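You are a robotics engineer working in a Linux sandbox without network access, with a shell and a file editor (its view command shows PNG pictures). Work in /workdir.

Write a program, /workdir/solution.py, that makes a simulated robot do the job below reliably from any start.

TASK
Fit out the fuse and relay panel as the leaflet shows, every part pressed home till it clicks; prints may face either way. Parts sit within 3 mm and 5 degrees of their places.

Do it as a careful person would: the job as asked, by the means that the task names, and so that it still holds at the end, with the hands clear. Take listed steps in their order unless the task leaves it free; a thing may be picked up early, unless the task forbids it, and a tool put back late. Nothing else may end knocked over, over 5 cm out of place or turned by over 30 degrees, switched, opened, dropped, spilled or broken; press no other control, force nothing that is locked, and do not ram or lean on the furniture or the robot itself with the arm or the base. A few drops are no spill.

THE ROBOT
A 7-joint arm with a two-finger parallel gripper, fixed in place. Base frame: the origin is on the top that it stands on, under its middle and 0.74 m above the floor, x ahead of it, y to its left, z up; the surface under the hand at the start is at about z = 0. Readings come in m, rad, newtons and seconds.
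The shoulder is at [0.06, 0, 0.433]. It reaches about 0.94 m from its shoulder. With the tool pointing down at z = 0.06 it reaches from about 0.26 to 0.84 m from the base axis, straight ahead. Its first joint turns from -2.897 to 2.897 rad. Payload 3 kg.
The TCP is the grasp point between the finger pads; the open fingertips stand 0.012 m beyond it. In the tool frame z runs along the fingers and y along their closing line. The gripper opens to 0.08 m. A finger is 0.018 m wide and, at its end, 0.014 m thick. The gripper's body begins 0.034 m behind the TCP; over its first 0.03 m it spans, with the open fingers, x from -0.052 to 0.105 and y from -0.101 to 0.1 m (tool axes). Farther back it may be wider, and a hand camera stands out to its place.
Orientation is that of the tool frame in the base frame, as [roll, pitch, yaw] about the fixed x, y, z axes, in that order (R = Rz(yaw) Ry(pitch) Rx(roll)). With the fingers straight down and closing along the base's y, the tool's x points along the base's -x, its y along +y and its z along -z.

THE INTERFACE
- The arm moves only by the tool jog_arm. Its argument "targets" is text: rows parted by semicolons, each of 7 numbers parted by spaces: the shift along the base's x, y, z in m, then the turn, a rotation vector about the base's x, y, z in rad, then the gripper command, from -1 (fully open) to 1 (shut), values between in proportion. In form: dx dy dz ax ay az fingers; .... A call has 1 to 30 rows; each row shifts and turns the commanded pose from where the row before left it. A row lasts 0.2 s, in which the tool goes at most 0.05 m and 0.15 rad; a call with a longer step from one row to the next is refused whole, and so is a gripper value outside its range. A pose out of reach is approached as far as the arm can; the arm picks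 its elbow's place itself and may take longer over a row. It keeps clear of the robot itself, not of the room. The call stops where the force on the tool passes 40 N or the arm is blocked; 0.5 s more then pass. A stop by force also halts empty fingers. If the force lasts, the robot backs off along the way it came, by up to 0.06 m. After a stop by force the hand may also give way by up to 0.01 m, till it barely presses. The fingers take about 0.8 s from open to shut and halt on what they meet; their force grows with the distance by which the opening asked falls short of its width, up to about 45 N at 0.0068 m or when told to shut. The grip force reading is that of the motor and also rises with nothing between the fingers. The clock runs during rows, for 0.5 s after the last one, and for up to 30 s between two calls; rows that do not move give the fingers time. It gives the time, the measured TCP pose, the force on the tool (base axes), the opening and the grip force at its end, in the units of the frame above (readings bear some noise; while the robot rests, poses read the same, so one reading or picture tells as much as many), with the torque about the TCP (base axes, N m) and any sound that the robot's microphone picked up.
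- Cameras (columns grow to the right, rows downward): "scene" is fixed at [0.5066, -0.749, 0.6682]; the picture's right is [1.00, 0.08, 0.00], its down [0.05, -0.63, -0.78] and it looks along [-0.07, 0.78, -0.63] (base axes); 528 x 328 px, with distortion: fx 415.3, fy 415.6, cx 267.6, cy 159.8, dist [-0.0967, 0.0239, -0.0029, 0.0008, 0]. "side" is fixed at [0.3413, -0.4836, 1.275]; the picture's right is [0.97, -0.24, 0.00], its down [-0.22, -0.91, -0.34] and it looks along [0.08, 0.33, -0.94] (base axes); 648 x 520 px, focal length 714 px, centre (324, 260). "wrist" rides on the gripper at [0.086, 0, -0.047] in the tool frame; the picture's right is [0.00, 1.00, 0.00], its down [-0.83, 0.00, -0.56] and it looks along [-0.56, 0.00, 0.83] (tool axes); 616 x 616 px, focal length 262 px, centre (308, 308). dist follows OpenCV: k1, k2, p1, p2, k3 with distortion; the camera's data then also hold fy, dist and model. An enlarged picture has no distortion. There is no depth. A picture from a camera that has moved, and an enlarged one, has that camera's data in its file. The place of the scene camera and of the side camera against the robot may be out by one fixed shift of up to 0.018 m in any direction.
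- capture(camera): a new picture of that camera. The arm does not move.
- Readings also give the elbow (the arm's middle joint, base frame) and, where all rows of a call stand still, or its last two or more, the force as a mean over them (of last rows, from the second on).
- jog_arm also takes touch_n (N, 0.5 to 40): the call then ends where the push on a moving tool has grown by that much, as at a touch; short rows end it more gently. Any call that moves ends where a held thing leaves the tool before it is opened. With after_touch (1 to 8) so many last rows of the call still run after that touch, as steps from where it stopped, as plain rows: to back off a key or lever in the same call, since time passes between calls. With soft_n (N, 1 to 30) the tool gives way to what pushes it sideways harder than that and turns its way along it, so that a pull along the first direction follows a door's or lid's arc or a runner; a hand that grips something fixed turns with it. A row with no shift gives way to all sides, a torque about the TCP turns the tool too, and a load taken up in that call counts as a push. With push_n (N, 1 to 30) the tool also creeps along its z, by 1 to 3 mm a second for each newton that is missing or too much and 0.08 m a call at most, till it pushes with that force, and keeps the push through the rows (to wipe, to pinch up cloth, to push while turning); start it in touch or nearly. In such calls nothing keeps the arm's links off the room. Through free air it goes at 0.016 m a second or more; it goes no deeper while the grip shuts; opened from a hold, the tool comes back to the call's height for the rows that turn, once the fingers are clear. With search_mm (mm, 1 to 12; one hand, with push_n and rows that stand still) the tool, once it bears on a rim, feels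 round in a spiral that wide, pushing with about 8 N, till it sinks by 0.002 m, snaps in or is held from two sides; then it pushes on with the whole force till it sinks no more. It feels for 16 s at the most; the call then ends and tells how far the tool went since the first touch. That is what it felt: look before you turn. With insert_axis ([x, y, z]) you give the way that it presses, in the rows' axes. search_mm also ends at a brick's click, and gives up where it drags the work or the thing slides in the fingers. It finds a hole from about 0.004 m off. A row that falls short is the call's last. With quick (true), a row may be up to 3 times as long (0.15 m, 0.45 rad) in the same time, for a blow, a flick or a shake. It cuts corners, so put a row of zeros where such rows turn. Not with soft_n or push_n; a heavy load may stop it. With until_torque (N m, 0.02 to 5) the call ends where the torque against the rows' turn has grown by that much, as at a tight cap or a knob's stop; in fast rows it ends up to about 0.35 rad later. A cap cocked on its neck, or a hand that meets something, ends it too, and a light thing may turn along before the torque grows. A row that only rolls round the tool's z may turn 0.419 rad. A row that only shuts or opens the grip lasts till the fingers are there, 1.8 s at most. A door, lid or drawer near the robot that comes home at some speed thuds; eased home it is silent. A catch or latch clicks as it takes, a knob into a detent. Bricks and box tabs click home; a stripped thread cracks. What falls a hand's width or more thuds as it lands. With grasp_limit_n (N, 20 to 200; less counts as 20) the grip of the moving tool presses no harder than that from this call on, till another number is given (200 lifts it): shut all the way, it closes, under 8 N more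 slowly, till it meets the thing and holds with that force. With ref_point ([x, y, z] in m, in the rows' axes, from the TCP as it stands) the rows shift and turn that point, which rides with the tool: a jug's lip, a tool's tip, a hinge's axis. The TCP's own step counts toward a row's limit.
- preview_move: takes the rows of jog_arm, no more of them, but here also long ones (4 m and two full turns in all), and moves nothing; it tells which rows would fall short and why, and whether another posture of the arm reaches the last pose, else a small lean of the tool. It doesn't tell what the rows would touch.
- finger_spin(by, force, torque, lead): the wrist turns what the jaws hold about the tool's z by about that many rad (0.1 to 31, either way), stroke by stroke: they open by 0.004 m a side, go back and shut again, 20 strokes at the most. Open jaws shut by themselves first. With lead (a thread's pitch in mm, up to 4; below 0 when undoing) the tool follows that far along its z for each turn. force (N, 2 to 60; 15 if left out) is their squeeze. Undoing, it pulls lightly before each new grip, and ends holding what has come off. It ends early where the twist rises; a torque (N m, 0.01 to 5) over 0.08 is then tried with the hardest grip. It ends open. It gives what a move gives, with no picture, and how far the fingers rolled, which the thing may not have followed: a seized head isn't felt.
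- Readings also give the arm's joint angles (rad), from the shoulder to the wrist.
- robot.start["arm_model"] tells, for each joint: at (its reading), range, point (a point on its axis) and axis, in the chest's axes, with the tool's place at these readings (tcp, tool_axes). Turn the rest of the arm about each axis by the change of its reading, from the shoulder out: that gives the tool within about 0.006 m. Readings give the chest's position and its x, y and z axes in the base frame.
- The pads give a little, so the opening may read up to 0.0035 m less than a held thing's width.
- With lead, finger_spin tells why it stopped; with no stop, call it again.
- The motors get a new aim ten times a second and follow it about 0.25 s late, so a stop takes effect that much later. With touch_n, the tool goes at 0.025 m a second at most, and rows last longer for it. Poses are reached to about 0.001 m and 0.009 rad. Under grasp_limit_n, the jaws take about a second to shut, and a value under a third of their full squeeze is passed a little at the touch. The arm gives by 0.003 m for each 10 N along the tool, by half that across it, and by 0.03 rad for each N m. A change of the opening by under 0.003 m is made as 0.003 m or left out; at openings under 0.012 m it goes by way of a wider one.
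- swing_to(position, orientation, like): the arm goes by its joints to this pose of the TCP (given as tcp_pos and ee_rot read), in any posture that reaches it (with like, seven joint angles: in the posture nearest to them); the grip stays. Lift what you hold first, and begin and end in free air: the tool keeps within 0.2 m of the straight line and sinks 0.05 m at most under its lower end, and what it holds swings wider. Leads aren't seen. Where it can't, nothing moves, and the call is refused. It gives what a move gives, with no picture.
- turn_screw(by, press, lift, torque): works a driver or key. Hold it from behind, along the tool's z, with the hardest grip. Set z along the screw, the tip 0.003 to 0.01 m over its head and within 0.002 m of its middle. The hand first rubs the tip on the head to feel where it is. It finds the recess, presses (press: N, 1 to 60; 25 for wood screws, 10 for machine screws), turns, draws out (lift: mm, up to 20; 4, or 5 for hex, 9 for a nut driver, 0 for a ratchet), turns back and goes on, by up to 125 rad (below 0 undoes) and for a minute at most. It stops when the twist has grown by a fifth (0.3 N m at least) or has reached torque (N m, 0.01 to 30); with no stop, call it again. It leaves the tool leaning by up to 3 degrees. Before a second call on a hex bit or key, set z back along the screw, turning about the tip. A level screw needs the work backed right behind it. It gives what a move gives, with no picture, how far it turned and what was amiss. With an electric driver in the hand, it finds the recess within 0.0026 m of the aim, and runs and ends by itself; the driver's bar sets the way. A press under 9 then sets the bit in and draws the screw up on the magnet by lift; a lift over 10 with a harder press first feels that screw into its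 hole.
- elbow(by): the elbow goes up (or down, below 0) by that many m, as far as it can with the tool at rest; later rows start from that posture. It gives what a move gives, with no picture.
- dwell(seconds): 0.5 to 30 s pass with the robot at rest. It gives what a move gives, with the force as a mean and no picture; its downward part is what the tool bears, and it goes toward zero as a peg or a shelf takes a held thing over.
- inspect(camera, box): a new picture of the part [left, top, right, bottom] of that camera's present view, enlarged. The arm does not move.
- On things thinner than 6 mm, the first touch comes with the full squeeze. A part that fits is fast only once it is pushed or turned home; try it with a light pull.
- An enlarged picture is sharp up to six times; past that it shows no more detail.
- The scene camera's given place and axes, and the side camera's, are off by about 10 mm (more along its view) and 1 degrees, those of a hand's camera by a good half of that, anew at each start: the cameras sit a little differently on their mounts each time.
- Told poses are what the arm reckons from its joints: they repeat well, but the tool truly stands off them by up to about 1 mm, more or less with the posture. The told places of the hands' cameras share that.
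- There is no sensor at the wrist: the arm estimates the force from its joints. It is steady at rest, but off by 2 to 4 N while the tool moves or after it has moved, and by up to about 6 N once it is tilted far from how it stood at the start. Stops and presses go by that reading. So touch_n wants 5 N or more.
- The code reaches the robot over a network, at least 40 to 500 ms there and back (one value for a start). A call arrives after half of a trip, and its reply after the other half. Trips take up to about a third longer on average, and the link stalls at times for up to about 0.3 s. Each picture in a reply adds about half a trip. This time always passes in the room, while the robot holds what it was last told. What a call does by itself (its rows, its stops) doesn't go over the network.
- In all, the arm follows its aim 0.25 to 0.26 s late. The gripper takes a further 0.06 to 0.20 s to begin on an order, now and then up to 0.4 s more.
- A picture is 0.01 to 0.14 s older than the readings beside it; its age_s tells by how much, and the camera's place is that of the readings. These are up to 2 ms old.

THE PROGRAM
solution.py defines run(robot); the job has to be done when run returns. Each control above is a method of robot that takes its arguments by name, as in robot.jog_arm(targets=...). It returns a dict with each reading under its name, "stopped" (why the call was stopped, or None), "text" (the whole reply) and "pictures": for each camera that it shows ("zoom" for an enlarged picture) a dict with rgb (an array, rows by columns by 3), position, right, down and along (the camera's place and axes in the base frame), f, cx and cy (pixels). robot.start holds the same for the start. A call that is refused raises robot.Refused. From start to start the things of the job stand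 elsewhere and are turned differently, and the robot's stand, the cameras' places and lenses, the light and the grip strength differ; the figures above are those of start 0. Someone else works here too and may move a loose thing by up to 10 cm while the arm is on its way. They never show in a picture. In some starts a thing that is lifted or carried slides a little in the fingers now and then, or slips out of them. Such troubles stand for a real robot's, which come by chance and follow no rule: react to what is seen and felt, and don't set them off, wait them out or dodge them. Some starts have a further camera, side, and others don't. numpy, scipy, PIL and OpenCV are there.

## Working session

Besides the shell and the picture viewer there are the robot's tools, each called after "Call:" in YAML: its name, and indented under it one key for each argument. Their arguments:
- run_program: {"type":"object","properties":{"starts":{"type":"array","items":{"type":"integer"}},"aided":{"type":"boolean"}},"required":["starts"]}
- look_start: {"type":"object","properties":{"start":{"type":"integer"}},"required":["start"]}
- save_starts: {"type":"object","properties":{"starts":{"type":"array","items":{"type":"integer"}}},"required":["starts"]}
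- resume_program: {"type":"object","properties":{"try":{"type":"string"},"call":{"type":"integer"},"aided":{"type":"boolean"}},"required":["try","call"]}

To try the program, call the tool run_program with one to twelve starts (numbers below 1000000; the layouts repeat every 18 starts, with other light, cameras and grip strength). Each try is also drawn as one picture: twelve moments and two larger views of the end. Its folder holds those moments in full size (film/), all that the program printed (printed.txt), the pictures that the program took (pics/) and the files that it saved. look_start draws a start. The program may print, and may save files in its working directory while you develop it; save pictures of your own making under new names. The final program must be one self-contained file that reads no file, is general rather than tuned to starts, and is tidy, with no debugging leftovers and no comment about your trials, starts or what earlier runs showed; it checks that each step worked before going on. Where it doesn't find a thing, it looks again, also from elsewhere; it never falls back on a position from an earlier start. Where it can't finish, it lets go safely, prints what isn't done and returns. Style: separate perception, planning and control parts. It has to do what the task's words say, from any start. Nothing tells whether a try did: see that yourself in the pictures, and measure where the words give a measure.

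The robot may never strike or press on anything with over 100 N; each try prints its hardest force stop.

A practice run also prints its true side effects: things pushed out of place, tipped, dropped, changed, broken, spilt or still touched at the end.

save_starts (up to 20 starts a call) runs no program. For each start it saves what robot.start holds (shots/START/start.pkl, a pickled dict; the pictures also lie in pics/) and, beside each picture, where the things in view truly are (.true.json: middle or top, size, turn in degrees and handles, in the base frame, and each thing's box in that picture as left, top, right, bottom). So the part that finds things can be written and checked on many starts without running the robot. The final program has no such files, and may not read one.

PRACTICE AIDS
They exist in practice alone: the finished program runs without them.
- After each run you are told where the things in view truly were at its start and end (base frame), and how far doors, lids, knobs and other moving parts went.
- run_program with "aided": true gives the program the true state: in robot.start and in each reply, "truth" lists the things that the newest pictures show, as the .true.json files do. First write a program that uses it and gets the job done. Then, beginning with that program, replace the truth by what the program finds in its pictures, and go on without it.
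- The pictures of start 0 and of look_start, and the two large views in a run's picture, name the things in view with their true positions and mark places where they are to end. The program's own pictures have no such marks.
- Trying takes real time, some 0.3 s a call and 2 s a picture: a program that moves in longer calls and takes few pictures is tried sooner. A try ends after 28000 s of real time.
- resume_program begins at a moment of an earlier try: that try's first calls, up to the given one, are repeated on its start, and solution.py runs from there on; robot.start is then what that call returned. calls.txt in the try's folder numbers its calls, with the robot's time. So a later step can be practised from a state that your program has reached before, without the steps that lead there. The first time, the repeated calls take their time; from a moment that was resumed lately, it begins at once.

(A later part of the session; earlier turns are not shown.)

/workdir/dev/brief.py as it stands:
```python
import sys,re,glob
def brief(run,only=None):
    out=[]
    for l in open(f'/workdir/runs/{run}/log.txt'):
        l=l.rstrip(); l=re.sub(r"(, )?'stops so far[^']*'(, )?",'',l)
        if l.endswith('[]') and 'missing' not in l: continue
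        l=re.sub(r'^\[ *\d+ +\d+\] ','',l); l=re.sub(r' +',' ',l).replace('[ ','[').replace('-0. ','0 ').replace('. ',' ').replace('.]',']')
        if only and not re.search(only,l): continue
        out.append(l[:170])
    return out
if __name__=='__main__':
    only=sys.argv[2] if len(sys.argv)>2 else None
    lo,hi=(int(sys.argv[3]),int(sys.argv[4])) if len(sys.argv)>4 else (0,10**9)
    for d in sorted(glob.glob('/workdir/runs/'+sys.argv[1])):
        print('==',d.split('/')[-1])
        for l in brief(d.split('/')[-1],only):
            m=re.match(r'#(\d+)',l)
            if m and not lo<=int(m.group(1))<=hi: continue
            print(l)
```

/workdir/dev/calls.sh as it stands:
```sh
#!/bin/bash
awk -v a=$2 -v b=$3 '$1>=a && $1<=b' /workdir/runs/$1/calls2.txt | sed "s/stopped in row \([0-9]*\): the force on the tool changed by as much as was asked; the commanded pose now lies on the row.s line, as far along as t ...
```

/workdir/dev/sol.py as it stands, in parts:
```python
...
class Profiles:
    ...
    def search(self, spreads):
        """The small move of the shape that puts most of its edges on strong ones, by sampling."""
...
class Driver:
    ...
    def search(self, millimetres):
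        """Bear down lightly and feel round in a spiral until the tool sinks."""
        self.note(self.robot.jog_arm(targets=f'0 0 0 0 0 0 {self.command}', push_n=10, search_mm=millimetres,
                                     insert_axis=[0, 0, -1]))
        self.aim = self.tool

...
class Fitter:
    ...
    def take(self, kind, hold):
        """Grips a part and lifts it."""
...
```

```bash
cd /workdir/dev; cat sv.py; cat r_tmp.py; python3 brief.py '032_start70' '.' 80 135; ls /workdir/runs/032_start70 | head -30
```

```text
import sys; sys.path.insert(0,'/workdir/dev')
from data import *
FITS=pickle.load(open('/workdir/dev/fits.pkl','rb'))
def unpack(p,m):
    v=View.__new__(View); v.rgb=cv2.imdecode(p['rgb'],1); v.told=p['told']; v.focal=p['focal']; v.centre=p['centre']; v.lens=None; v.mount=m; v.blurred={}; v.hidden=np.zeros(v.rgb.shape[:2],bool); v.tool=p['tool']; v.opening=p['opening']; return v
def survey(i):
    d=pickle.load(open(glob.glob(f'/workdir/runs/01[56]_start{i}/survey.pkl')[0],'rb')); m=Mount(); m.samples=[d['told']]; m.error=d['error']; d['mount']=m
    for k in ('wide','tiles','cal'): d[k]=[unpack(p,m) for p in d[k]]
    return d
def truths():
    if not os.path.exists('/workdir/dev/th.pkl'):
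        out={}
        for i in range(18):
            d=pickle.load(open(path_of(i),'rb')); out[i]=truth_of(i,d)
        pickle.dump(out,open('/workdir/dev/th.pkl','wb'))
    return pickle.load(open('/workdir/dev/th.pkl','rb'))
TH=truths()
def mask(views,boxes,margin=0.003):
    for view in views: view.hide((fingers(view.opening) + PALM[:2]).grown(margin).at(view.tool) + boxes)
def pad(t): return np.array([4.85,*t]) if len(t)==2 else t
def bench_of(i):
    l=pickle.load(open('/workdir/dev/large.pkl','rb'))[i]; b=Bench(l['panel']); b.table=pad(l['table']); b.leaflet=l['leaflet']; b.boards=l['boards']; return b
def shot(p):
    d=pickle.load(open(p,'rb')); d['table']=pad(d['table']); m=Mount(); m.error=d['error']; d['v']=unpack(d['view'],m); d['k']=d['kind'] and [k for k in KIT if k.name==d['kind']][0]; return d
def mm(v): return (np.asarray(v) * 1000).round(1)
def vec(F): return np.concatenate([mm(F[:3, 3]), np.degrees(Rotation.from_matrix(F[:3, :3]).as_rotvec()).round(1)])
import json
def run_views(run,calls,mount):
    ins=[int(l.split()[0]) for l in open(f'/workdir/runs/{run}/calls.txt') if l.split()[-1]=='inspect']
    pics=sorted(glob.glob(f'/workdir/runs/{run}/pics/*_zoom.png'),key=lambda p:int(os.path.basename(p).split('_')[0]))
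    out=[]
    for c in calls:
        p=pics[ins.index(c)]; j=json.load(open(p[:-3]+'json')); j['rgb']=cv2.imread(p)[...,::-1].copy(); v=View(j,mount); v.tool=v.told@inv(mount.told()); v.opening=0.03; out.append(v)
    return out
def run_state(run,n):
    p=[q for q in sorted(glob.glob(f'/workdir/runs/{run}/state_*.pkl'),key=lambda q:int(q.split('_')[-1][:-4])) if int(q.split('_')[-1][:-4])<=n][-1]; d=pickle.load(open(p,'rb')); K={k.name:k for k in KIT}
    b=Bench(d['panel']); b.table=pad(d['table']); b.leaflet=d['leaflet']; b.boards=d['boards']; b.parts={K[k]:f for k,f in d['parts'].items()}; b.fitted=[K[k] for k in d['fitted']]
    m=Mount(); m.samples=[d['told']]; m.error=d['error']; return b,m,Arm(d['start']),d['joints']
def inspects(run,n,count=3):
    return [c for c in (int(l.split()[0]) for l in open(f'/workdir/runs/{run}/calls.txt') if l.split()[-1]=='inspect') if c<=n][-count:]
KK={k.name.split()[0]:k for k in KIT}
from sv import *
import sol
b,m,arm,q=run_state('031_start70',146)
k=KK['20']; P=Planner(arm,b,q); h=P.fit(k)
hand=PALM+fingers(0.018)+k.shape.solid.at(inv(h.local)); ob=b.obstacles(k)
t=time.time(); R=arm.route(h.take.joints,h.leave.joints,hand,ob); print(time.time()-t,R)
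a=h.take.joints
for s in R:
    J=steps_between(a,s,0.3); print(arm.tools(J)[:,:3,3].round(2).tolist()); a=s
print(h.take.cost,h.leave.cost,h.cost)
== 032_start70
#81 set down [50 -200 2.3]
#88 examine 20 A fuse True 0.73 [50.2 -199.4 2.3] [0 1 0.04] err [-0.5 0.7 0.3] tilt 88/87
#88 take 20 A fuse FIT cost 3.1 lean 52->36 closing [1 0 -0] [0 12.7 13 ]
#93 sight 0.87 [-0.5 -0.3 0 ] 0.0
#94 down 0.2 [-0.9 0 0.7 0.1 0.1 -0.1]
#96 took 18.2 of 19.1
#102 panel [0.6 0.3 1.2 0.1 -0.1 0 ]
#104 held False [0 0.2 -0.5] [-0.4 0.1 -0.1] err [0.1 0.6 1.6] tilt 0/2
#105 enter [0.1 -0.3 0.6] F11
#108 travel TROUBLE there is no clear way
#108 press TROUBLE there is no clear way
#108 press
#122 examine 20 A fuse True 0.72 [-34.9 -23.2 47.7] [0 0 1] err [-0.7 -0.1 0.6] tilt 0/0
#122 take 20 A fuse FIT cost 0.8 lean 0->0 closing [0 1 0] [-0.5 0 10 ]
#126 sight 0.63 [0 -0.6 0 ] 0.5
#127 down 0.0 [-0.1 0.2 -0.4 0 -0.3 0.1]
#129 took 4.6 of 5.0
#131 panel [-0.4 -0.3 0.2 0 0 0 ]
#133 held False [0.2 0 0.4] [-0.2 -12.4 0.1] err [-1 -0.4 0.4] tilt 0/1
#134 enter [-0.1 0.7 0.6] F12
end 770 470976
calls.txt
calls2.txt
film
film.png
log.txt
pics
printed.txt
shot_061_stock.pkl
shot_068_examine.pkl
shot_088_examine.pkl
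shot_104_held.pkl
shot_122_examine.pkl
shot_133_held.pkl
shot_149_examine.pkl
shot_171_examine.pkl
shot_185_held.pkl
shot_204_examine.pkl
shot_224_examine.pkl
shot_239_held.pkl
shot_258_examine.pkl
shot_281_examine.pkl
shot_296_held.pkl
shot_312_examine.pkl
shot_334_examine.pkl
shot_349_held.pkl
shot_367_examine.pkl
shot_391_examine.pkl
shot_404_held.pkl
shot_421_examine.pkl
shot_433_held.pkl
```

```bash
cd /workdir/dev; python3 brief.py '032_start72' '.' 540 700; nproc; free -g; df -h /workdir | tail -1
```

```text
== 032_start72
#543 sight 0.39 [0 0.6 0 ] -0.2
#544 down 0.0 [0.2 0 -1 -0.2 -0.1 -0.1]
#546 took 23.0 of 24.0
#551 set down [200 -200 10]
#558 examine lamp relay True 0.41 [200.7 -201.1 10 ] [0 1 0] err [-0.9 -0.6 0 ] tilt 90/90
#558 take lamp relay FIT cost 3.9 lean 44->46 closing [1 0 -0] [0 5.7 38.5]
#564 sight 0.65 [0.2 0.5 0 ] -0.1
#565 down 0.1 [-0.7 0.1 0.9 0 0.1 0.1]
#567 took 22.7 of 24.0
#571 panel [0 0 0 0 0 -0]
#573 held False [-0.5 0.3 0.3] [0.3 0.8 0 ] err [-0.2 -0.1 -0.1] tilt 0/1
#575 jog_arm ['the tool went since the first touch: [-0.0004, 0.0024, -0.0011]']
#576 enter ![-3.1 0.1 2.4] F1 S[-4.8 -2 1.2] F10 [-8.1 -1.9 -0.1] F20
#585 jog_arm ['stopped in row 14: the force on the tool passed its limit at 41 N (the readings are from after the stop); the ']
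#586 jog_arm ['stopped in row 15: the force on the tool passed its limit at 43 N (the readings are from after the stop); the ']
#587 jog_arm ['stopped in row 16: the force on the tool passed its limit at 41 N (the readings are from after the stop); the ']
#588 press TROUBLE the lamp relay did not go home
#588 press !10.1 F3 !10.0 F4 !10.1 F6 !9.7 F6 !9.6 F6
#596 examine lamp relay True 0.35 [-33.7 32.3 57.2] [-0.04 0.89 0.45] err [-3 -3 2.2] tilt 63/31
#596 take lamp relay move cost 2.2 lean 30->3 closing [-1 0 -0] [0 5.4 31.8]
#601 sight 0.22 [0.9 0 0 ] 2.2
#602 down 0.0 [-0.1 -0.1 -0.8 -0.2 -0.1 -0.1]
#604 took 23.4 of 24.0
#611 set down [100 -200 10]
#620 examine lamp relay True 0.34 [101.5 -204.6 10 ] [0 1 0] err [-1.6 0.1 0 ] tilt 90/90
#620 take lamp relay FIT cost 3.9 lean 44->46 closing [1 0 0] [0 5.7 38.5]
#625 sight 0.68 [0.1 0 0 ] -0.3
#626 down -0.0 [-0.6 0.2 1 0.2 0 0 ]
#628 took 23.0 of 24.0
#633 panel [0 0 0 0 0 -0]
#636 jog_arm ['the tool went since the first touch: [0.0003, 0.0012, -0.0011]']
#637 enter [-2.4 -0.1 1.6] F13 S[-3.6 -0.5 0.4] F10 [-4.8 -0.3 0 ] F19
#646 jog_arm ['stopped in row 14: the force on the tool passed its limit at 43 N (the readings are from after the stop); the ']
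#647 jog_arm ['stopped in row 14: the force on the tool passed its limit at 42 N (the readings are from after the stop); the ']
#648 jog_arm ['stopped in row 14: the force on the tool passed its limit at 41 N (the readings are from after the stop); the ']
#649 press TROUBLE the lamp relay did not go home
#649 press !9.9 F3 !9.9 F4 !10.1 F8 !9.8 F3 !9.7 F6
#657 examine lamp relay True 0.33 [-31.2 27.6 53.7] [0.34 0.05 0.94] err [-0.8 -3.9 -3.5] tilt 20/31
#657 take lamp relay FIT cost 0.9 lean 15->5 closing [0 -1 -0] [2.9 0 24.1]
#661 sight 0.21 [-0.3 -2 0 ] -1.7
#663 reach_down TROUBLE the fingers met something beside the lamp relay
#673 examine lamp relay True 0.33 [-34 29.1 45 ] [0 1 0] err [0.7 -5.1 -8 ] tilt 90/31
#673 take lamp relay move cost 1.3 lean 0->0 closing [-1 0 -0] [0 15 15]
#677 sight TROUBLE the lamp relay is not where it was
#687 examine lamp relay True 0.30 [-35.4 30.4 45 ] [0 1 -0] err [0.6 -3.2 -8 ] tilt 90/31
#687 take lamp relay move cost 1.2 lean 0->0 closing [-1 0 -0] [0 15 15]
#690 sight 0.18 [-0.3 0.4 0 ] -0.7
#692 reach_down TROUBLE the fingers met something beside the lamp relay
#693 DOUBT lamp relay
end 970 468552
2
               total        used        free      shared  buff/cache   available
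Mem:               3           0           3           0           0           3
Swap:              0           0           0
/dev/vda        252G   13G   70G  15% /
```

```bash
cd /workdir/dev; cat > t_enter.py <<'E'
import sys,glob,re
from brief import brief
rows=[]
for d in sorted(sum((glob.glob('/workdir/runs/'+g) for g in sys.argv[1].split(',')),[])):
    run=d.split('/')[-1]; take=panel=held=None
    try: L=brief(run)
    except FileNotFoundError: continue
    for l in L:
        if ' take ' in l and 'FIT' in l: take=l; panel=held=''
        elif ' panel [' in l: panel=l.split('panel')[1]
        elif ' held ' in l: held=l.split('held')[1]
        elif ' enter ' in l and 'TROUBLE' not in l and take:
            name=take.split(' take ')[1].split(' FIT')[0]
            if re.search(sys.argv[2],name): print(run[:3]+run[9:],l.split()[0],name[:8],take.split('lean ')[1].split(' closing')[0],'['+take.split('[')[-1],'P',panel.strip()[:20],'H',held.split('err')[-1].strip(),'E',l.split('enter')[1][:80])
E
python3 t_enter.py '03[12]*,02[678]*' 'relay'
```

```text
0261 #430 starter  44->46 [0 5.7 21 ] P [0 0 0 0 0 0] H from two sides; the commanded pose E  ![-0.3 0.1 4.4] F3 S[-1.4 0.5 -0.6] F2 [-1.5 0.5 -0.7] F11
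0261 #485 lamp rel 44->46 [0 5.7 38.5] P [0 0 0 0 0 0] H [0.5 -0.1 -0.8] tilt 0/0 E  [-1.8 0.6 -0.4] F9
0262 #473 starter  52->38 [0 5.3 21.5] P [0 0 0 0 0 0] H from two sides; the commanded pos E  ![0 -0.5 4 ] F2 S[-0.7 0.2 -1.1] F2 [-0.7 0.1 -1.1] F7
0262 #531 lamp rel 44->46 [0 5.7 38.5] P [0 0 0 0 0 0] H [0.4 0 0.3] tilt 0/1 E  [-1 -0.6 -0.3] F9
0263 #610 starter  47->43 [0 5.6 21.5] P [0 0 0 0 0 -0] H from two sides; the commanded pos E  ![-0.9 -0.1 2.8] F-4 S[-1.5 1.1 -1.2] F-2 [-1.5 1.1 -1.3] F5
0263 #665 lamp rel 44->46 [0 5.7 38.5] P [0 0 0 0 0 -0] H from two sides; the commanded pose E  ![-0.7 -0.4 4.1] F0 S[-1.1 0.3 -2.2] F1 [-1.2 0.3 -2.2] F4
0264 #514 starter  52->38 [0 5.3 21.5] P [0 0 0 0 0 0] H from two sides; the commanded pose E  ![0.2 -0.7 5.4] F-2 S[-1.4 -0.3 -1.5] F1 [-1.5 -0.4 -1.5] F5
0264 #563 lamp rel 44->46 [0 5.7 38.5] P [0 0 0 0 0 0] H [0.7 0.5 1.1] tilt 0/0 E  [-2.1 -0.2 -0.2] F8
0266 #536 starter  44->46 [0 5.7 21 ] P [0 0 0 0 0 0] H from two sides; the commanded pose is E  ![-0.7 -0.1 2.8] F0 S[-1.1 0.3 -0.9] F0 [-1.2 0.3 -1 ] F10
0266 #590 lamp rel 44->46 [0 5.7 38.5] P [0.6 -0.8 -0.2 0 0 0 H [-0.7 0.8 -0.8] tilt 0/1 E  [-1.4 -0.1 -1 ] F9
0267 #475 starter  52->38 [0 5.3 21.5] P [0 0 0 0 0 -0] H from two sides; the commanded pose E  ![0.4 0.2 3.7] F-0 S[-0.5 -1.1 -0.5] F3 [-0.5 -1.1 -0.5] F10
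0267 #526 lamp rel 44->46 [0 5.7 38.5] P [0.1 -0.1 0.6 0 0 -0 H [0 -0.6 -0.3] tilt 0/1 E  [-0.2 -0.5 -0.7] F7
02754 #420 starter  44->46 [0 5.7 21 ] P [0 0 0 0 0 0] H [0.5 0.1 -0.1] tilt 0/0 E  [-0.4 0.5 -0.7] F10
02754 #471 lamp rel 44->46 [0 5.7 38.5] P [0 0 0 0 0 0] H [-0.4 0.5 1.5] tilt 0/1 E  [-1.2 0.6 0.1] F9
02759 #487 starter  50->40 [-3.4 0 21.5] P [0 0 0 0 0 0] H from two sides; the commanded pose E  ![-0.2 -0.5 3.6] F1 S[-1.6 -1 -1 ] F0 [-1.7 -1 -1.1] F5
02759 #547 lamp rel 44->46 [0 5.7 38.5] P [-0.1 -0.5 0.2 0 0 0 H from two sides; the commanded pos E  ![0 0.1 3.6] F1 S[-1.7 1.7 -1.7] F-0 [-1.7 1.7 -1.7] F6
02762 #464 starter  52->38 [0 5.3 21.5] P [0 0 0 0 0 0] H [0 0 1] tilt 0/0 E  [-0.2 -0.9 -0.6] F9
02762 #565 lamp rel 44->46 [0 5.7 38.5] P [0.1 0 0.3 0 0 -0.1] H  E  [0.2 -1 -0.2] F7
02763 #430 starter  50->40 [0 5.4 21.5] P [0 0 0 0 0 0] H from two sides; the commanded pose E  ![-0.2 0 3.3] F0 S[-1.3 -0.3 -1.5] F1 [-1.3 -0.3 -1.5] F7
02763 #482 lamp rel 44->46 [0 5.7 38.5] P [0.4 -0.9 0 0 0 0 ] H [0 -0.4 -0.5] tilt 0/1 E  [0.1 -0.3 -0.6] F10
02764 #516 starter  50->40 [0 5.4 21.5] P [0 0 0 0 0 -0] H from two sides; the commanded pos E  ![-0.2 0.3 3.9] F-2 S[-1.5 -0.1 -1.3] F-3 [-1.5 -0.1 -1.3] F2
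02764 #572 lamp rel 44->46 [0 5.7 38.5] P [0.2 0 -0.3 0 0 0 ] H from two sides; the commanded pose E  ![-0.4 0.6 4.1] F-1 S[-0.2 -0.7 -1.4] F-2 [-0.2 -0.7 -1.4] F3
02765 #505 starter  52->38 [0 5.3 21.5] P [0 0 0 0 0 -0] H from two sides; the commanded pose E  ![-0.1 -0.1 4.8] F3 S[0.1 -0.5 -0.3] F3 [0 -0.4 -0.3] F11
02765 #538 lamp rel 44->46 [0 5.7 38.5] P [0.5 -0.6 0.1 0 0 0  H [-0.8 -0.7 0.8] tilt 0/1 E  [0 -0.8 -0.1] F11
02866 #521 starter  44->46 [0 5.7 21 ] P [0 0 0 0 0 -0] H from two sides; the commanded pose E  ![-0.8 0.1 4.5] F0 S[-0.3 -0.8 -0.6] F2 [-0.5 -0.7 -0.7] F11
02866 #574 lamp rel 44->46 [0 5.7 38.5] P [0 0 0 0 0 -0] H from two sides; the commanded pose E  ![-0.8 0.5 4.2] F2 S[-0.3 -1.7 -1.4] F1 [-0.4 -1.6 -1.4] F7
02867 #561 starter  44->46 [0 5.7 21 ] P [0 0 0 0 0 -0] H from two sides; the commanded pose E  ![-0.1 0.6 5 ] F1 S[-1.1 1.9 0.1] F1 [-1.2 1.9 0 ] F11
02867 #642 lamp rel 44->46 [0 5.7 38.5] P [0 0 0 0 0 -0] H from two sides; the commanded pos E  ![-0.4 0.7 5.4] F1 S[-0.3 0.5 0.3] F0 [-0.9 0.8 0 ] F12
02868 #1370 starter  50->40 [-3.4 0 21.5] P [-0.3 0.9 -0.1 0 0 0 H  E  [0.6 -0.1 0.3] F6
02869 #477 starter  44->46 [0 5.7 21 ] P [0 0 0 0 0 0] H from two sides; the commanded pose E  ![-0.7 -0.7 4.3] F1 S[-0.9 -0.8 -0.7] F0 [-1 -0.9 -0.7] F9
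02869 #546 lamp rel 44->46 [0 5.7 38.5] P [0 0 0 0 0 0] H [-0.8 -0.3 1.5] tilt 0/1 E  [-1 -0.3 -0.1] F9
02870 #704 starter  52->38 [0 5.3 21.5] P [0 0 0 0 0 0] H from two sides; the commanded pos E  ![-0.5 0.2 3.2] F0 S[-1.4 -0.4 -1.4] F2 [-1.5 -0.4 -1.4] F8
02870 #758 lamp rel 44->46 [0 5.7 38.5] P [0.5 -0.4 0.3 0 0 0  H from two sides; the commanded pose E  ![-1.5 -0.3 2.5] F1 S[-1.3 -1.4 -1.9] F2 [-1.3 -1.4 -1.9] F9
02871 #1934 starter  44->46 [0 5.7 21 ] P [0.2 0.1 -0.5 0 0 0  H from two sides; the commanded pos E  ![-0.1 0 4.3] F3 S[-1.1 -0.2 -0.5] F2 [-1.2 -0.2 -0.6] F12
02871 #2119 lamp rel 44->46 [0 5.7 38.5] P [-0.2 0.2 -0.4 0 0 0 H from two sides; the commanded pos E  ![-0.3 0.8 3.8] F3 S[0.5 -0.2 -2.1] F1 [0.4 -0.1 -2.1] F5
03168 #515 starter  52->38 [0 5.3 21.5] P [0 0 0 0 0 0] H from two sides; the commanded pose E  ![-0.3 -0.1 4 ] F-0 S[0.1 -0.3 -1.1] F0 [0.1 -0.3 -1.1] F6
03168 #571 lamp rel 44->46 [0 5.7 38.5] P [0.8 -0.2 0.5 0 -0.1 H from two sides; the commanded pose E  ![0.3 0.1 3.1] F2 S[1.8 -0.5 -1.8] F-2 [1.8 -0.5 -1.8] F4
03170 #896 starter  52->38 [0 5.3 21.5] P [0.1 -0.2 0.1 0 0 0  H from two sides; the commanded pose E  ![-0.4 0.2 4.2] F2 S[-1 -0.2 -1.1] F3 [-1.1 -0.2 -1.1] F9
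03170 #947 lamp rel 44->46 [0 5.7 38.5] P [0.1 -0.5 0.3 0 0 0  H [-0.2 -0.2 0.2] tilt 0/1 E  [-0.1 -0.4 -0.4] F10
03171 #590 starter  50->40 [0 5.4 21.5] P [0 0 0 0 0 -0] H [-0.7 11.2 2.1] tilt 0/3 E  ![-0.8 -0.3 6.5] F1 S[0.5 -1.1 6 ] F9 ![0.1 -1.3 5.9] F4 S[1.1 6.9 6.7] F8 ![1.
03171 #627 starter  44->46 [0 5.7 21 ] P [0 0 0 0 0 -0] H from two sides; the commanded pose E  ![-0.3 0.1 4.4] F1 S[-0.8 0 -0.8] F1 [-0.9 0.1 -0.9] F12
03171 #713 lamp rel 44->46 [0 5.7 38.5] P [0 0 0 0 0 -0] H [-0.4 0.1 0.4] tilt 0/0 E  [-1.1 0.8 -1 ] F11
03185 #621 starter  52->38 [0 5.3 21.5] P [0 0 0 0 0 -0] H from two sides; the commanded pos E  ![-0.3 0.4 4.2] F-0 S[-0.5 0.3 -0.3] F1 [-0.7 0.4 -0.3] F10
03185 #650 lamp rel 44->46 [0 5.7 38.5] P [0 0 0 0 0 -0] H [0 0 -0.4] tilt 0/0 E  [-1.5 0.2 -0.3] F7
03187 #495 starter  52->38 [0 5.3 21.5] P [0 0 0 0 0 -0] H from two sides; the commanded pos E  ![-0.3 -0.4 3.9] F0 S[-0.8 0.1 -1.1] F1 [-0.8 0.1 -1.1] F6
03187 #548 lamp rel 44->46 [0 5.7 38.5] P [0 0 0 0 0 -0] H [0.4 -0.2 0.1] tilt 0/1 E  [-1.9 -0.4 -0.5] F8
03189 #2224 starter  44->46 [0 5.7 21 ] P [0 0 0 0 0 0] H [-0.4 -0.2 0.2] tilt 0/0 E  [-0.3 0.5 -0.9] F11
03189 #2276 lamp rel 44->46 [0 5.7 38.5] P [0 0 0 0 0 0] H from two sides; the commanded po E  ![-0.7 -0.1 3.4] F3 S[0 0 -1.8] F2 [0 0 -1.8] F5
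03270 #491 starter  52->38 [0 5.3 21.5] P [0 0 0 0 0 0] H from two sides; the commanded pos E  ![-0.5 -0.2 3.5] F0 S[-1.5 0.2 -1.2] F1 [-1.5 0.2 -1.2] F8
03270 #544 lamp rel 44->46 [0 5.7 38.5] P [0.3 -0.4 0.4 0 0 0  H from two sides; the commanded pose E  ![-0.4 -0.6 3.1] F2 S[0.1 -1.5 -2.2] F4 [0.1 -1.5 -2.2] F6
03272 #504 starter  44->46 [0 5.7 21 ] P [0 0 0 0 0 -0] H from two sides; the commanded pose i E  ![-0.3 0.2 5.6] F1 S[-2.1 0.9 -0.4] F2 [-2.3 0.9 -0.5] F11
03272 #576 lamp rel 44->46 [0 5.7 38.5] P [0 0 0 0 0 -0] H [-0.2 -0.1 -0.1] tilt 0/1 E  ![-3.1 0.1 2.4] F1 S[-4.8 -2 1.2] F10 [-8.1 -1.9 -0.1] F20
03272 #637 lamp rel 44->46 [0 5.7 38.5] P [0 0 0 0 0 -0] H  E  [-2.4 -0.1 1.6] F13 S[-3.6 -0.5 0.4] F10 [-4.8 -0.3 0 ] F19
03272 #784 lamp rel 44->46 [0 5.7 38.5] P [0.2 0.1 -0.4 0 0 0  H  E  [0.4 -0.4 0 ] F8
03273 #386 starter  44->46 [0 5.7 21 ] P [0 0 0 0 0 -0] H from two sides; the commanded pose i E  ![-0.2 0.3 4.1] F2 S[-0.4 -0.7 -1 ] F1 [-0.4 -0.7 -1 ] F8
03273 #442 lamp rel 44->46 [0 5.7 38.5] P [0 0 0 0 0 -0] H from two sides; the commanded pos E  ![-0.3 -0.2 4.7] F0 S[0.8 -1.4 -2.4] F2 [0.8 -1.3 -2.4] F5
03274 #451 starter  52->38 [0 5.3 21.5] P [0 0 0 0 0 -0] H [-0.6 0 0.8] tilt 0/0 E  ![-0.3 -0.4 4 ] F-1 S[-0.3 0.4 -0.4] F5 [-0.4 0.3 -0.4] F14
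03274 #499 lamp rel 44->46 [0 5.7 38.5] P [0 0 0 0 0 -0] H [-0.5 0.8 -0.2] tilt 0/0 E  [-1.8 -0.5 -0.6] F5
03275 #590 starter  50->40 [0 5.4 21.5] P [0 0 0 0 0 0] H from two sides; the commanded pose E  ![-0.2 -0.6 3.6] F-1 S[-1.2 0.3 -0.4] F0 [-1.3 0.3 -0.5] F9
03275 #643 lamp rel 44->46 [0 5.7 38.5] P [0 0 0 0 0 0] H [-0.2 1.8 0.1] tilt 0/3 E  [-0.8 0.4 0.1] F6
03289 #464 starter  44->46 [0 5.7 21 ] P [0 0 0 0 0 0] H from two sides; the commanded pose is E  ![-0.3 0.2 3.9] F3 S[-0.3 -0.8 -1.1] F4 [-0.3 -0.7 -1.2] F11
03289 #516 lamp rel 44->46 [0 5.7 38.5] P [0 0 0 0 0 0] H [0.1 0.6 0.3] tilt 0/0 E  [-1 0.1 -0.9] F12
```

```bash
cd /workdir/dev; bash calls.sh 032_start72 564 578 260; python3 brief.py '032_start72' 'err|enter|took' 760 800;  python3 brief.py '03*' 'took 2[23].* of 24' | tr '\n' ' '; cat /workdir/runs/032_start72/printed.txt | tail -5; ls /workdir/runs/032_start72 | grep -v pkl
```

```text
565 1134.2 {'0.000031 0.000055 -0.004444 0 0 -0.000282 0.225000 x18', 'touch_n': 6} [0.502, -0.3133, 0.0146] [-3.14, -0.77, -0.974] F [-0.7, 1.3, 0.8] w 0.031 0.0 q [-1.066, 0.923, 0.414, 2.108, -2.613, 0.735, -0.525] 0 ["STOP 18"]
566 1135.5 {'0 0 0 0 0 0 1.000000 x1', 'grasp_limit_n': 200} [0.502, -0.3133, 0.0146] [-3.14, -0.77, -0.974] F [-0.8, 1.0, 0.8] w 0.0227 34.3 q [-1.066, 0.923, 0.414, 2.108, -2.613, 0.735, -0.525] 0 []
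567 1137.8 {'0 0 0.005000 0 0 0 1.000000 x7'} [0.5011, -0.3134, 0.1253] [-3.14, -0.768, -0.974] F [-1.1, 0.9, -0.2] w 0.0227 34.1 q [-1.101, 0.604, 0.459, 2.262, -2.457, 0.586, -0.593] 0 []
568 1140.1 swing_to {} [0.5688, -0.2642, 0.1549] [2.464, -0.525, -0.302] F [-1.8, 0.1, -0.4] w 0.0227 34.5 q [-0.887, 0.609, 0.524, 2.187, -1.888, 0.883, -1.487] [-0.87, 0.61, 0.5, 2.18, -1.88, 0.88, -1.49] []
569 1142.4 swing_to {} [0.5708, -0.1608, 0.169] [2.379, 0.194, -0.006] F [-1.3, 0.6, 0.6] w 0.0227 33.9 q [-0.639, 0.607, 0.557, 2.107, -1.3, 1.164, -2.386] [-0.63, 0.61, 0.55, 2.1, -1.29, 1.17, -2.39] []
570 1144.7 swing_to {} [0.5141, -0.0019, 0.1885] [-3.138, 0.801, 0.791] F [-0.8, -0.2, 0.5] w 0.0227 34.1 q [-0.387, 0.604, 0.585, 2.028, -0.705, 1.452, -3.292] [-0.4, 0.61, 0.6, 2.02, -0.71, 1.46, -3.29] []
572 1147.2 {'-0.000162 -0.000163 -0.014023 0.000292 -0.000290 0 1.000000 x5'} [0.5133, -0.0035, 0.1188] [-3.14, 0.8, 0.789] F [-0.6, 0.7, 0.3] w 0.0227 34.6 q [-0.344, 0.761, 0.518, 1.981, -0.784, 1.374, -3.224] 0 []
574 1152.7 {'0 0 -0.004571 0 0 0 1.000000 x17', 'touch_n': 16} [0.516, -0.0005, 0.0808] [-3.14, 0.8, 0.789] F [-0.8, 0.5, 0.8] w 0.0227 34.6 q [-0.311, 0.857, 0.483, 1.925, -0.819, 1.344, -3.197] 0 ["STOP 17"]
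575 1170.0 {'0 0 0 0 0 0 1.0 x1', 'push_n': 10, 'search_mm': 2.5, 'insert_axis': [0, 0, -1]} [0.5157, 0.0021, 0.0796] [3.093, 0.799, 0.752] F [2.1, -2.4, 10.0] w 0.0227 34.0 q [-0.29, 0.852, 0.469, 1.934, -0.827, 1.332, -3.161] 0 [, 'the tool went since the fi
576 1171.9 {'0 0 0 0 0 0 1.000000 x5', 'touch_n': 16} [0.5181, 0.0044, 0.0783] [3.089, 0.798, 0.75] F [4.3, -0.5, 20.1] w 0.0227 33.2 q [-0.283, 0.857, 0.468, 1.923, -0.827, 1.332, -3.159] 0 []
577 1173.8 {'0 0 0 0 0 0 0.300000 x1', 'grasp_limit_n': 200} [0.518, 0.0044, 0.0782] [3.091, 0.798, 0.75] F [-0.8, -1.1, 0.9] w 0.0278 0.0 q [-0.283, 0.857, 0.468, 1.925, -0.826, 1.332, -3.161] 0 []
578 1176.2 {'0 0 0.005000 0 0 0 0.300000 x7'} [0.5123, -0.0013, 0.185] [-3.137, 0.798, 0.789] F [-0.6, -0.2, 0.7] w 0.0278 0.0 q [-0.368, 0.6, 0.562, 2.033, -0.695, 1.435, -3.293] 0 []
== 032_start72
#769 examine lamp relay True 0.34 [49.9 -121 10 ] [0 1 0] err [-0.7 0.4 0 ] tilt 90/90
#777 took 22.7 of 24.0
#784 enter [0.4 -0.4 0 ] F8
#800 examine flasher unit True 0.30 [-4.3 89.1 13 ] [-1 0 -0] err [-1.4 -0.5 0 ] tilt 90/90
== 030_start10 == 030_start11 == 030_start8 == 031_start68 #484 took 22.8 of 24.0 #506 took 23.5 of 24.0 #540 took 23.5 of 24.1 #561 took 22.8 of 24.0 == 031_start70 #887 took 23.4 of 24.0 #919 took 23.1 of 24.0 #940 took 22.7 of 24.0 == 031_start71 #472 took 23.1 of 24.1 #491 took 23.4 of 24.0 #553 took 23.4 of 24.0 #576 took 23.4 of 24.0 #617 took 23.4 of 24.0 #650 took 23.4 of 24.0 #672 took 22.7 of 24.0 #705 took 22.7 of 24.0 == 031_start85 #592 took 23.2 of 24.0 #612 took 23.5 of 24.0 #643 took 22.9 of 24.0 == 031_start87 #459 took 23.2 of 24.0 #486 took 23.4 of 24.0 #520 took 23.2 of 24.0 #540 took 22.9 of 24.0 == 031_start89 #2197 took 23.5 of 24.1 #2216 took 23.5 of 24.0 #2247 took 23.5 of 24.0 #2266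 took 23.1 of 24.0 == 032_start70 #481 took 23.4 of 24.0 #514 took 23.1 of 24.0 #535 took 22.7 of 24.0 == 032_start72 #473 took 22.7 of 24.0 #494 took 23.4 of 24.0 #546 took 23.0 of 24.0 #567 took 22.7 of 24.0 #604 took 23.4 of 24.0 #628 took 23.0 of 24.0 #755 took 23.4 of 24.0 #777 took 22.7 of 24.0 == 032_start73 #356 took 23.6 of 24.1 #376 took 23.4 of 24.0 #432 took 22.7 of 24.0 == 032_start74 #422 took 23.1 of 24.0 #442 took 23.4 of 24.0 #474 took 23.1 of 24.0 #492 took 23.1 of 24.0 == 032_start75 #559 took 23.4 of 24.0 #581 took 23.4 of 24.0 #614 took 23.2 of 24.0 #636 took 22.6 of 24.0 == 032_start89 #432 took 23.1 of 24.1 #454 took 23.5 of 24.0 #487 took 23.5 of 24.0 #508 took 23.1 of 24.0 Every part is pressed home.
calls.txt
calls2.txt
film
film.png
log.txt
pics
printed.txt
solution.py
```

```bash
cd /workdir/dev; python3 - <<'E'
import glob,re
from brief import brief
for d in sorted(glob.glob('/workdir/runs/0[23]*')):
    run=d.split('/')[-1]
    try: L=brief(run)
    except FileNotFoundError: continue
    for i,l in enumerate(L):
        if ' take ' in l and re.search(r'closing \[-?0 -?0 -?1',l) and 'fuse' not in l and 'bung' not in l:
            print(run,l); print('     ',' | '.join(x[:90] for x in L[i+1:i+6]))
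E
python3 t_enter.py '03[12]*,02[678]*' 'flasher|ignition|diode' | sed 's/H from.* E / E /' | awk '{print $3,$4,$5,$6,$7,$8}' | sed 's/ P.*//' | sort | uniq -c | sort -k2
```

```text
026_start1 #446 take lamp relay move cost 3.2 lean 0->0 closing [0 0 -1] [4.5 6.5 9.5]
      #450 sight 0.43 [0.2 0.6 0 ] 0.2 | #451 down 0.0 [-0.3 -0.2 -0.5 0.1 -0.1 0.2] | #453 took 36.4 of 37.0 | #460 set down [-50 -200 10] | #470 examine lamp relay True 0.45 [-49.4 -200.4 10 ] [0 1 -0] err [-0.1 -0.7 0 ] tilt 90/9
026_start1 #607 take diode block move cost 4.1 lean 15->15 closing [0 0 -1] [4 8.2 8.5]
      #611 sight 0.48 [-0.1 -0.3 0 ] -0.2 | #612 down 0.3 [0.2 0.5 1.1 0.1 0.2 -0.2] | #614 took 34.4 of 35.0 | #619 set down [50 -160 6.5] | #627 examine diode block True 0.50 [51 -160 6.5] [0 1 -0] err [1 -0.4 -0.5] tilt 90/90
026_start4 #580 take flasher unit move cost 3.6 lean 15->15 closing [0 0 1] [-6.9 7 12.5]
      #584 REFUSED swing_to it found no way there; nothing moved | #586 jog_arm ["out of reach, approached as far as the arm can: row 1 (row 1: the arm would | #587 jog_arm ["out of reach, approached as far as the arm can: row 4 (row 4: the arm would | #588 jog_arm ["out of reach, approached as far as the arm can: row 5 (row 5: the arm would | #588 come_over TROUBLE the hand was stopped over the flasher unit
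026_start4 #596 take flasher unit move cost 4.2 lean 42->42 closing [0 0 -1] [-7.9 3 12.5]
      #600 sight 0.30 [0 0.2 0 ] 0.2 | #601 down 0.0 [-0.4 -0.3 -1.2 0.1 0 -0.1] | #603 took 42.7 of 43.0 | #608 set down [100 -240 13] | #614 examine flasher unit True 0.25 [100.9 -241.1 13 ] [-1 0 -0] err [0 0.9 -0.1] tilt 90/
026_start7 #648 take diode block move cost 5.9 lean 42->28 closing [0 0 1] [-6.7 10.5 8.5]
      #656 sight 0.77 [-0.3 -0.6 0 ] -0.6 | #657 down 0.0 [0.2 0.1 -0.2 0.1 -0.1 0.2] | #659 took 35.3 of 36.7 | #668 set down [50 -120 9] | #676 examine diode block True 0.50 [51 -120.5 9 ] [-1 0 -0] err [0.2 -0.1 0 ] tilt 90/90
027_start62 #637 take ignition unit move cost 4.0 lean 30->30 closing [0 0 -1] [3 5.5 16.5]
      #641 sight 0.57 [-0.3 0.2 0 ] 0.2 | #642 down 0.8 [-1.4 -0.9 1.4 -0.1 -0.2 0.1] | #644 took 50.7 of 51.0 | #651 set down [-100 -160 11] | #659 examine ignition unit True 0.56 [-101.7 -159.7 11 ] [0 1 -0] err [0.5 0.6 -0.1] tilt 
027_start63 #446 take lamp relay move cost 3.4 lean 0->0 closing [0 0 1] [5.5 8 9.5]
      #450 sight 0.55 [0.3 0.3 0 ] -0.4 | #451 down 0.0 [0 -0.5 -0.3 -0.1 0.1 0.2] | #453 took 36.3 of 37.0 | #458 set down [200 -160 10] | #465 examine lamp relay True 0.43 [200.2 -160 10 ] [0 1 0] err [0.7 1 0 ] tilt 90/90
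027_start65 #556 take flasher unit move cost 3.8 lean 30->30 closing [0 0 -1] [-6.4 0.5 12.5]
      #560 sight 0.32 [-0.6 0.1 0 ] -0.2 | #561 down 0.0 [0.4 0 -0.5 0.1 -0.3 -0.3] | #563 took 42.5 of 43.0 | #571 set down [50 -120 13] | #579 examine flasher unit True 0.20 [48.5 -119.4 13 ] [-1 0 -0] err [-1.3 -0.4 -0.3] tilt 
028_start66 #700 take diode block move cost 3.7 lean 0->0 closing [0 0 -1] [1.5 6.3 8.5]
      #705 sight 0.66 [0 0 0] 0.2 | #706 down 0.2 [-0.7 -0.9 0.8 0 0.1 0.1] | #708 took 34.6 of 35.0 | #715 set down [100 -160 6.5] | #724 examine diode block True 0.53 [100.2 -158.2 6.5] [0 1 0] err [0.6 0.1 -0.7] tilt 90/9
028_start67 #520 take starter relay move cost 3.9 lean 15->40 closing [0 0 -1] [2.4 5.7 9.5]
      #525 sight 0.60 [-0.3 -0.4 0 ] 1.7 | #526 down 0.0 [0 0 -0.7 0 -0.1 0.4] | #528 took 37.0 of 37.1 | #536 set down [200 -240 10] | #544 examine starter relay True 0.54 [200.1 -239.6 10 ] [0 1 -0] err [-0.1 0.5 -0.4] tilt 
028_start68 #1547 take lamp relay move cost 3.8 lean 1->14 closing [0 0 -1] [-11.4 0.2 9.5]
      #1551 sight 0.11 [-1 0.3 0 ] -0.1 | #1552 down 0.0 [-0.2 -0.2 -1 -0.1 -0.1 0.1] | #1555 take TROUBLE the fingers did not close on the lamp relay | #1563 examine lamp relay True 0.20 [289 15.4 27.3] [0.01 -0.12 -0.99] err [130.8 -238 22.1 | #1563 take lamp relay move cost 1.9 lean 52->31 closing [-1 0 -0] [0 -7.4 6.3]
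028_start70 #664 take starter relay move cost 3.6 lean 15->15 closing [0 0 1] [-4.5 4.7 9.5]
      #669 sight 0.56 [0.2 0.8 0 ] -0.2 | #670 down 0.3 [0.2 0 1 -0.1 -0.2 -0.2] | #672 took 36.7 of 37.0 | #678 set down [50 -200 10] | #686 examine starter relay True 0.59 [50.4 -199.4 10 ] [0 1 0] err [-1.2 0.8 0 ] tilt 90/9
031_start70 #857 take starter relay move cost 3.6 lean 15->15 closing [0 0 1] [-2 6.9 9.5]
      #862 sight 0.58 [0.6 0.9 0 ] -0.1 | #863 down 0.0 [-0.5 -0.3 -0.2 0 0 0 ] | #865 took 36.4 of 37.0 | #871 set down [150 -240 10] | #878 examine starter relay True 0.61 [150.8 -240.6 10 ] [0 1 -0] err [-1.1 0.5 0 ] tilt 90
031_start85 #434 take starter relay move cost 3.9 lean 15->40 closing [0 0 -1] [2.4 5.7 9.5]
      #439 sight 0.70 [-0.5 -0.2 0 ] 0.9 | #440 down 0.0 [-0.2 0.2 -0.8 -0.2 0 -0.2] | #442 took 36.5 of 37.1 | #443 swing_to ['heard: thud', 'stopped: the held thing left the tool; the commanded pose i | #443 travel TROUBLE a swing was stopped
032_start70 #451 take starter relay move cost 3.6 lean 15->15 closing [0 0 1] [-2 6.9 9.5]
      #456 sight 0.59 [0.3 0.6 0 ] -0.3 | #457 down 0.0 [-0.3 0.7 0 -0.2 -0.1 0.2] | #459 took 36.4 of 37.0 | #465 set down [50 -200 10] | #473 examine starter relay True 0.56 [51.8 -199.3 10 ] [0 1 0] err [-0.7 1.1 0.1] tilt 90/
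032_start73 #403 take lamp relay move cost 3.2 lean 0->0 closing [0 0 -1] [4.5 6.5 9.5]
      #408 sight 0.45 [-0.3 0.4 0 ] 0.2 | #409 down 0.0 [0.4 0 -0.5 0 0.2 -0.2] | #411 took 36.5 of 37.0 | #412 REFUSED swing_to [0.68 0.47 -0.41 2.46 -2.5 -0.31 -0.17] it found no way there; nothi | #417 set down [-50 -200 10]
032_start73 #561 take diode block move cost 4.2 lean 15->15 closing [0 0 -1] [4 8.2 8.5]
      #565 sight 0.49 [-0.1 -0.4 0 ] -0.9 | #566 down 1.4 [-0.3 -0.4 0.9 0 0.1 -0.3] | #568 took 34.6 of 35.0 | #573 set down [50 -160 6.5] | #581 examine diode block True 0.45 [50.4 -159 6.5] [0 1 0] err [1.1 1.6 -1 ] tilt 90/90
      1 diode bl 44->46 [0 9.2 21
     18 diode bl 44->46 [0 9.2 30.5]
      1 diode bl 50->40 [0 8.9 32.5]
      4 diode bl 52->38 [-6.3 0 29
      2 diode bl 52->38 [0 8.8 21.5]
      5 diode bl 52->38 [0 8.8 31
      1 flasher 0->0 [-2 0 22]
      4 flasher 44->46 [-2.7 0 25 ]
      1 flasher 44->46 [-2.7 0 38 ]
      1 flasher 44->46 [0 2.7 38.5]
      1 flasher 47->43 [-2.6 0 21.5]
     21 flasher 52->38 [-2.3 0 21.5]
      1 ignition 44->46 [0 4.7 23 ]
      1 ignition 44->46 [0 4.7 30 ]
      2 ignition 47->43 [0 4.6 29.5]
      1 ignition 47->43 [0 4.6 33 ]
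      5 ignition 50->40 [0 4.4 29.5]
     18 ignition 52->38 [0 4.3 29 ]
      1 ignition 52->38 [0 4.3 38.5]
      1 ignition 52->38 [7.7 0 27 ]
```

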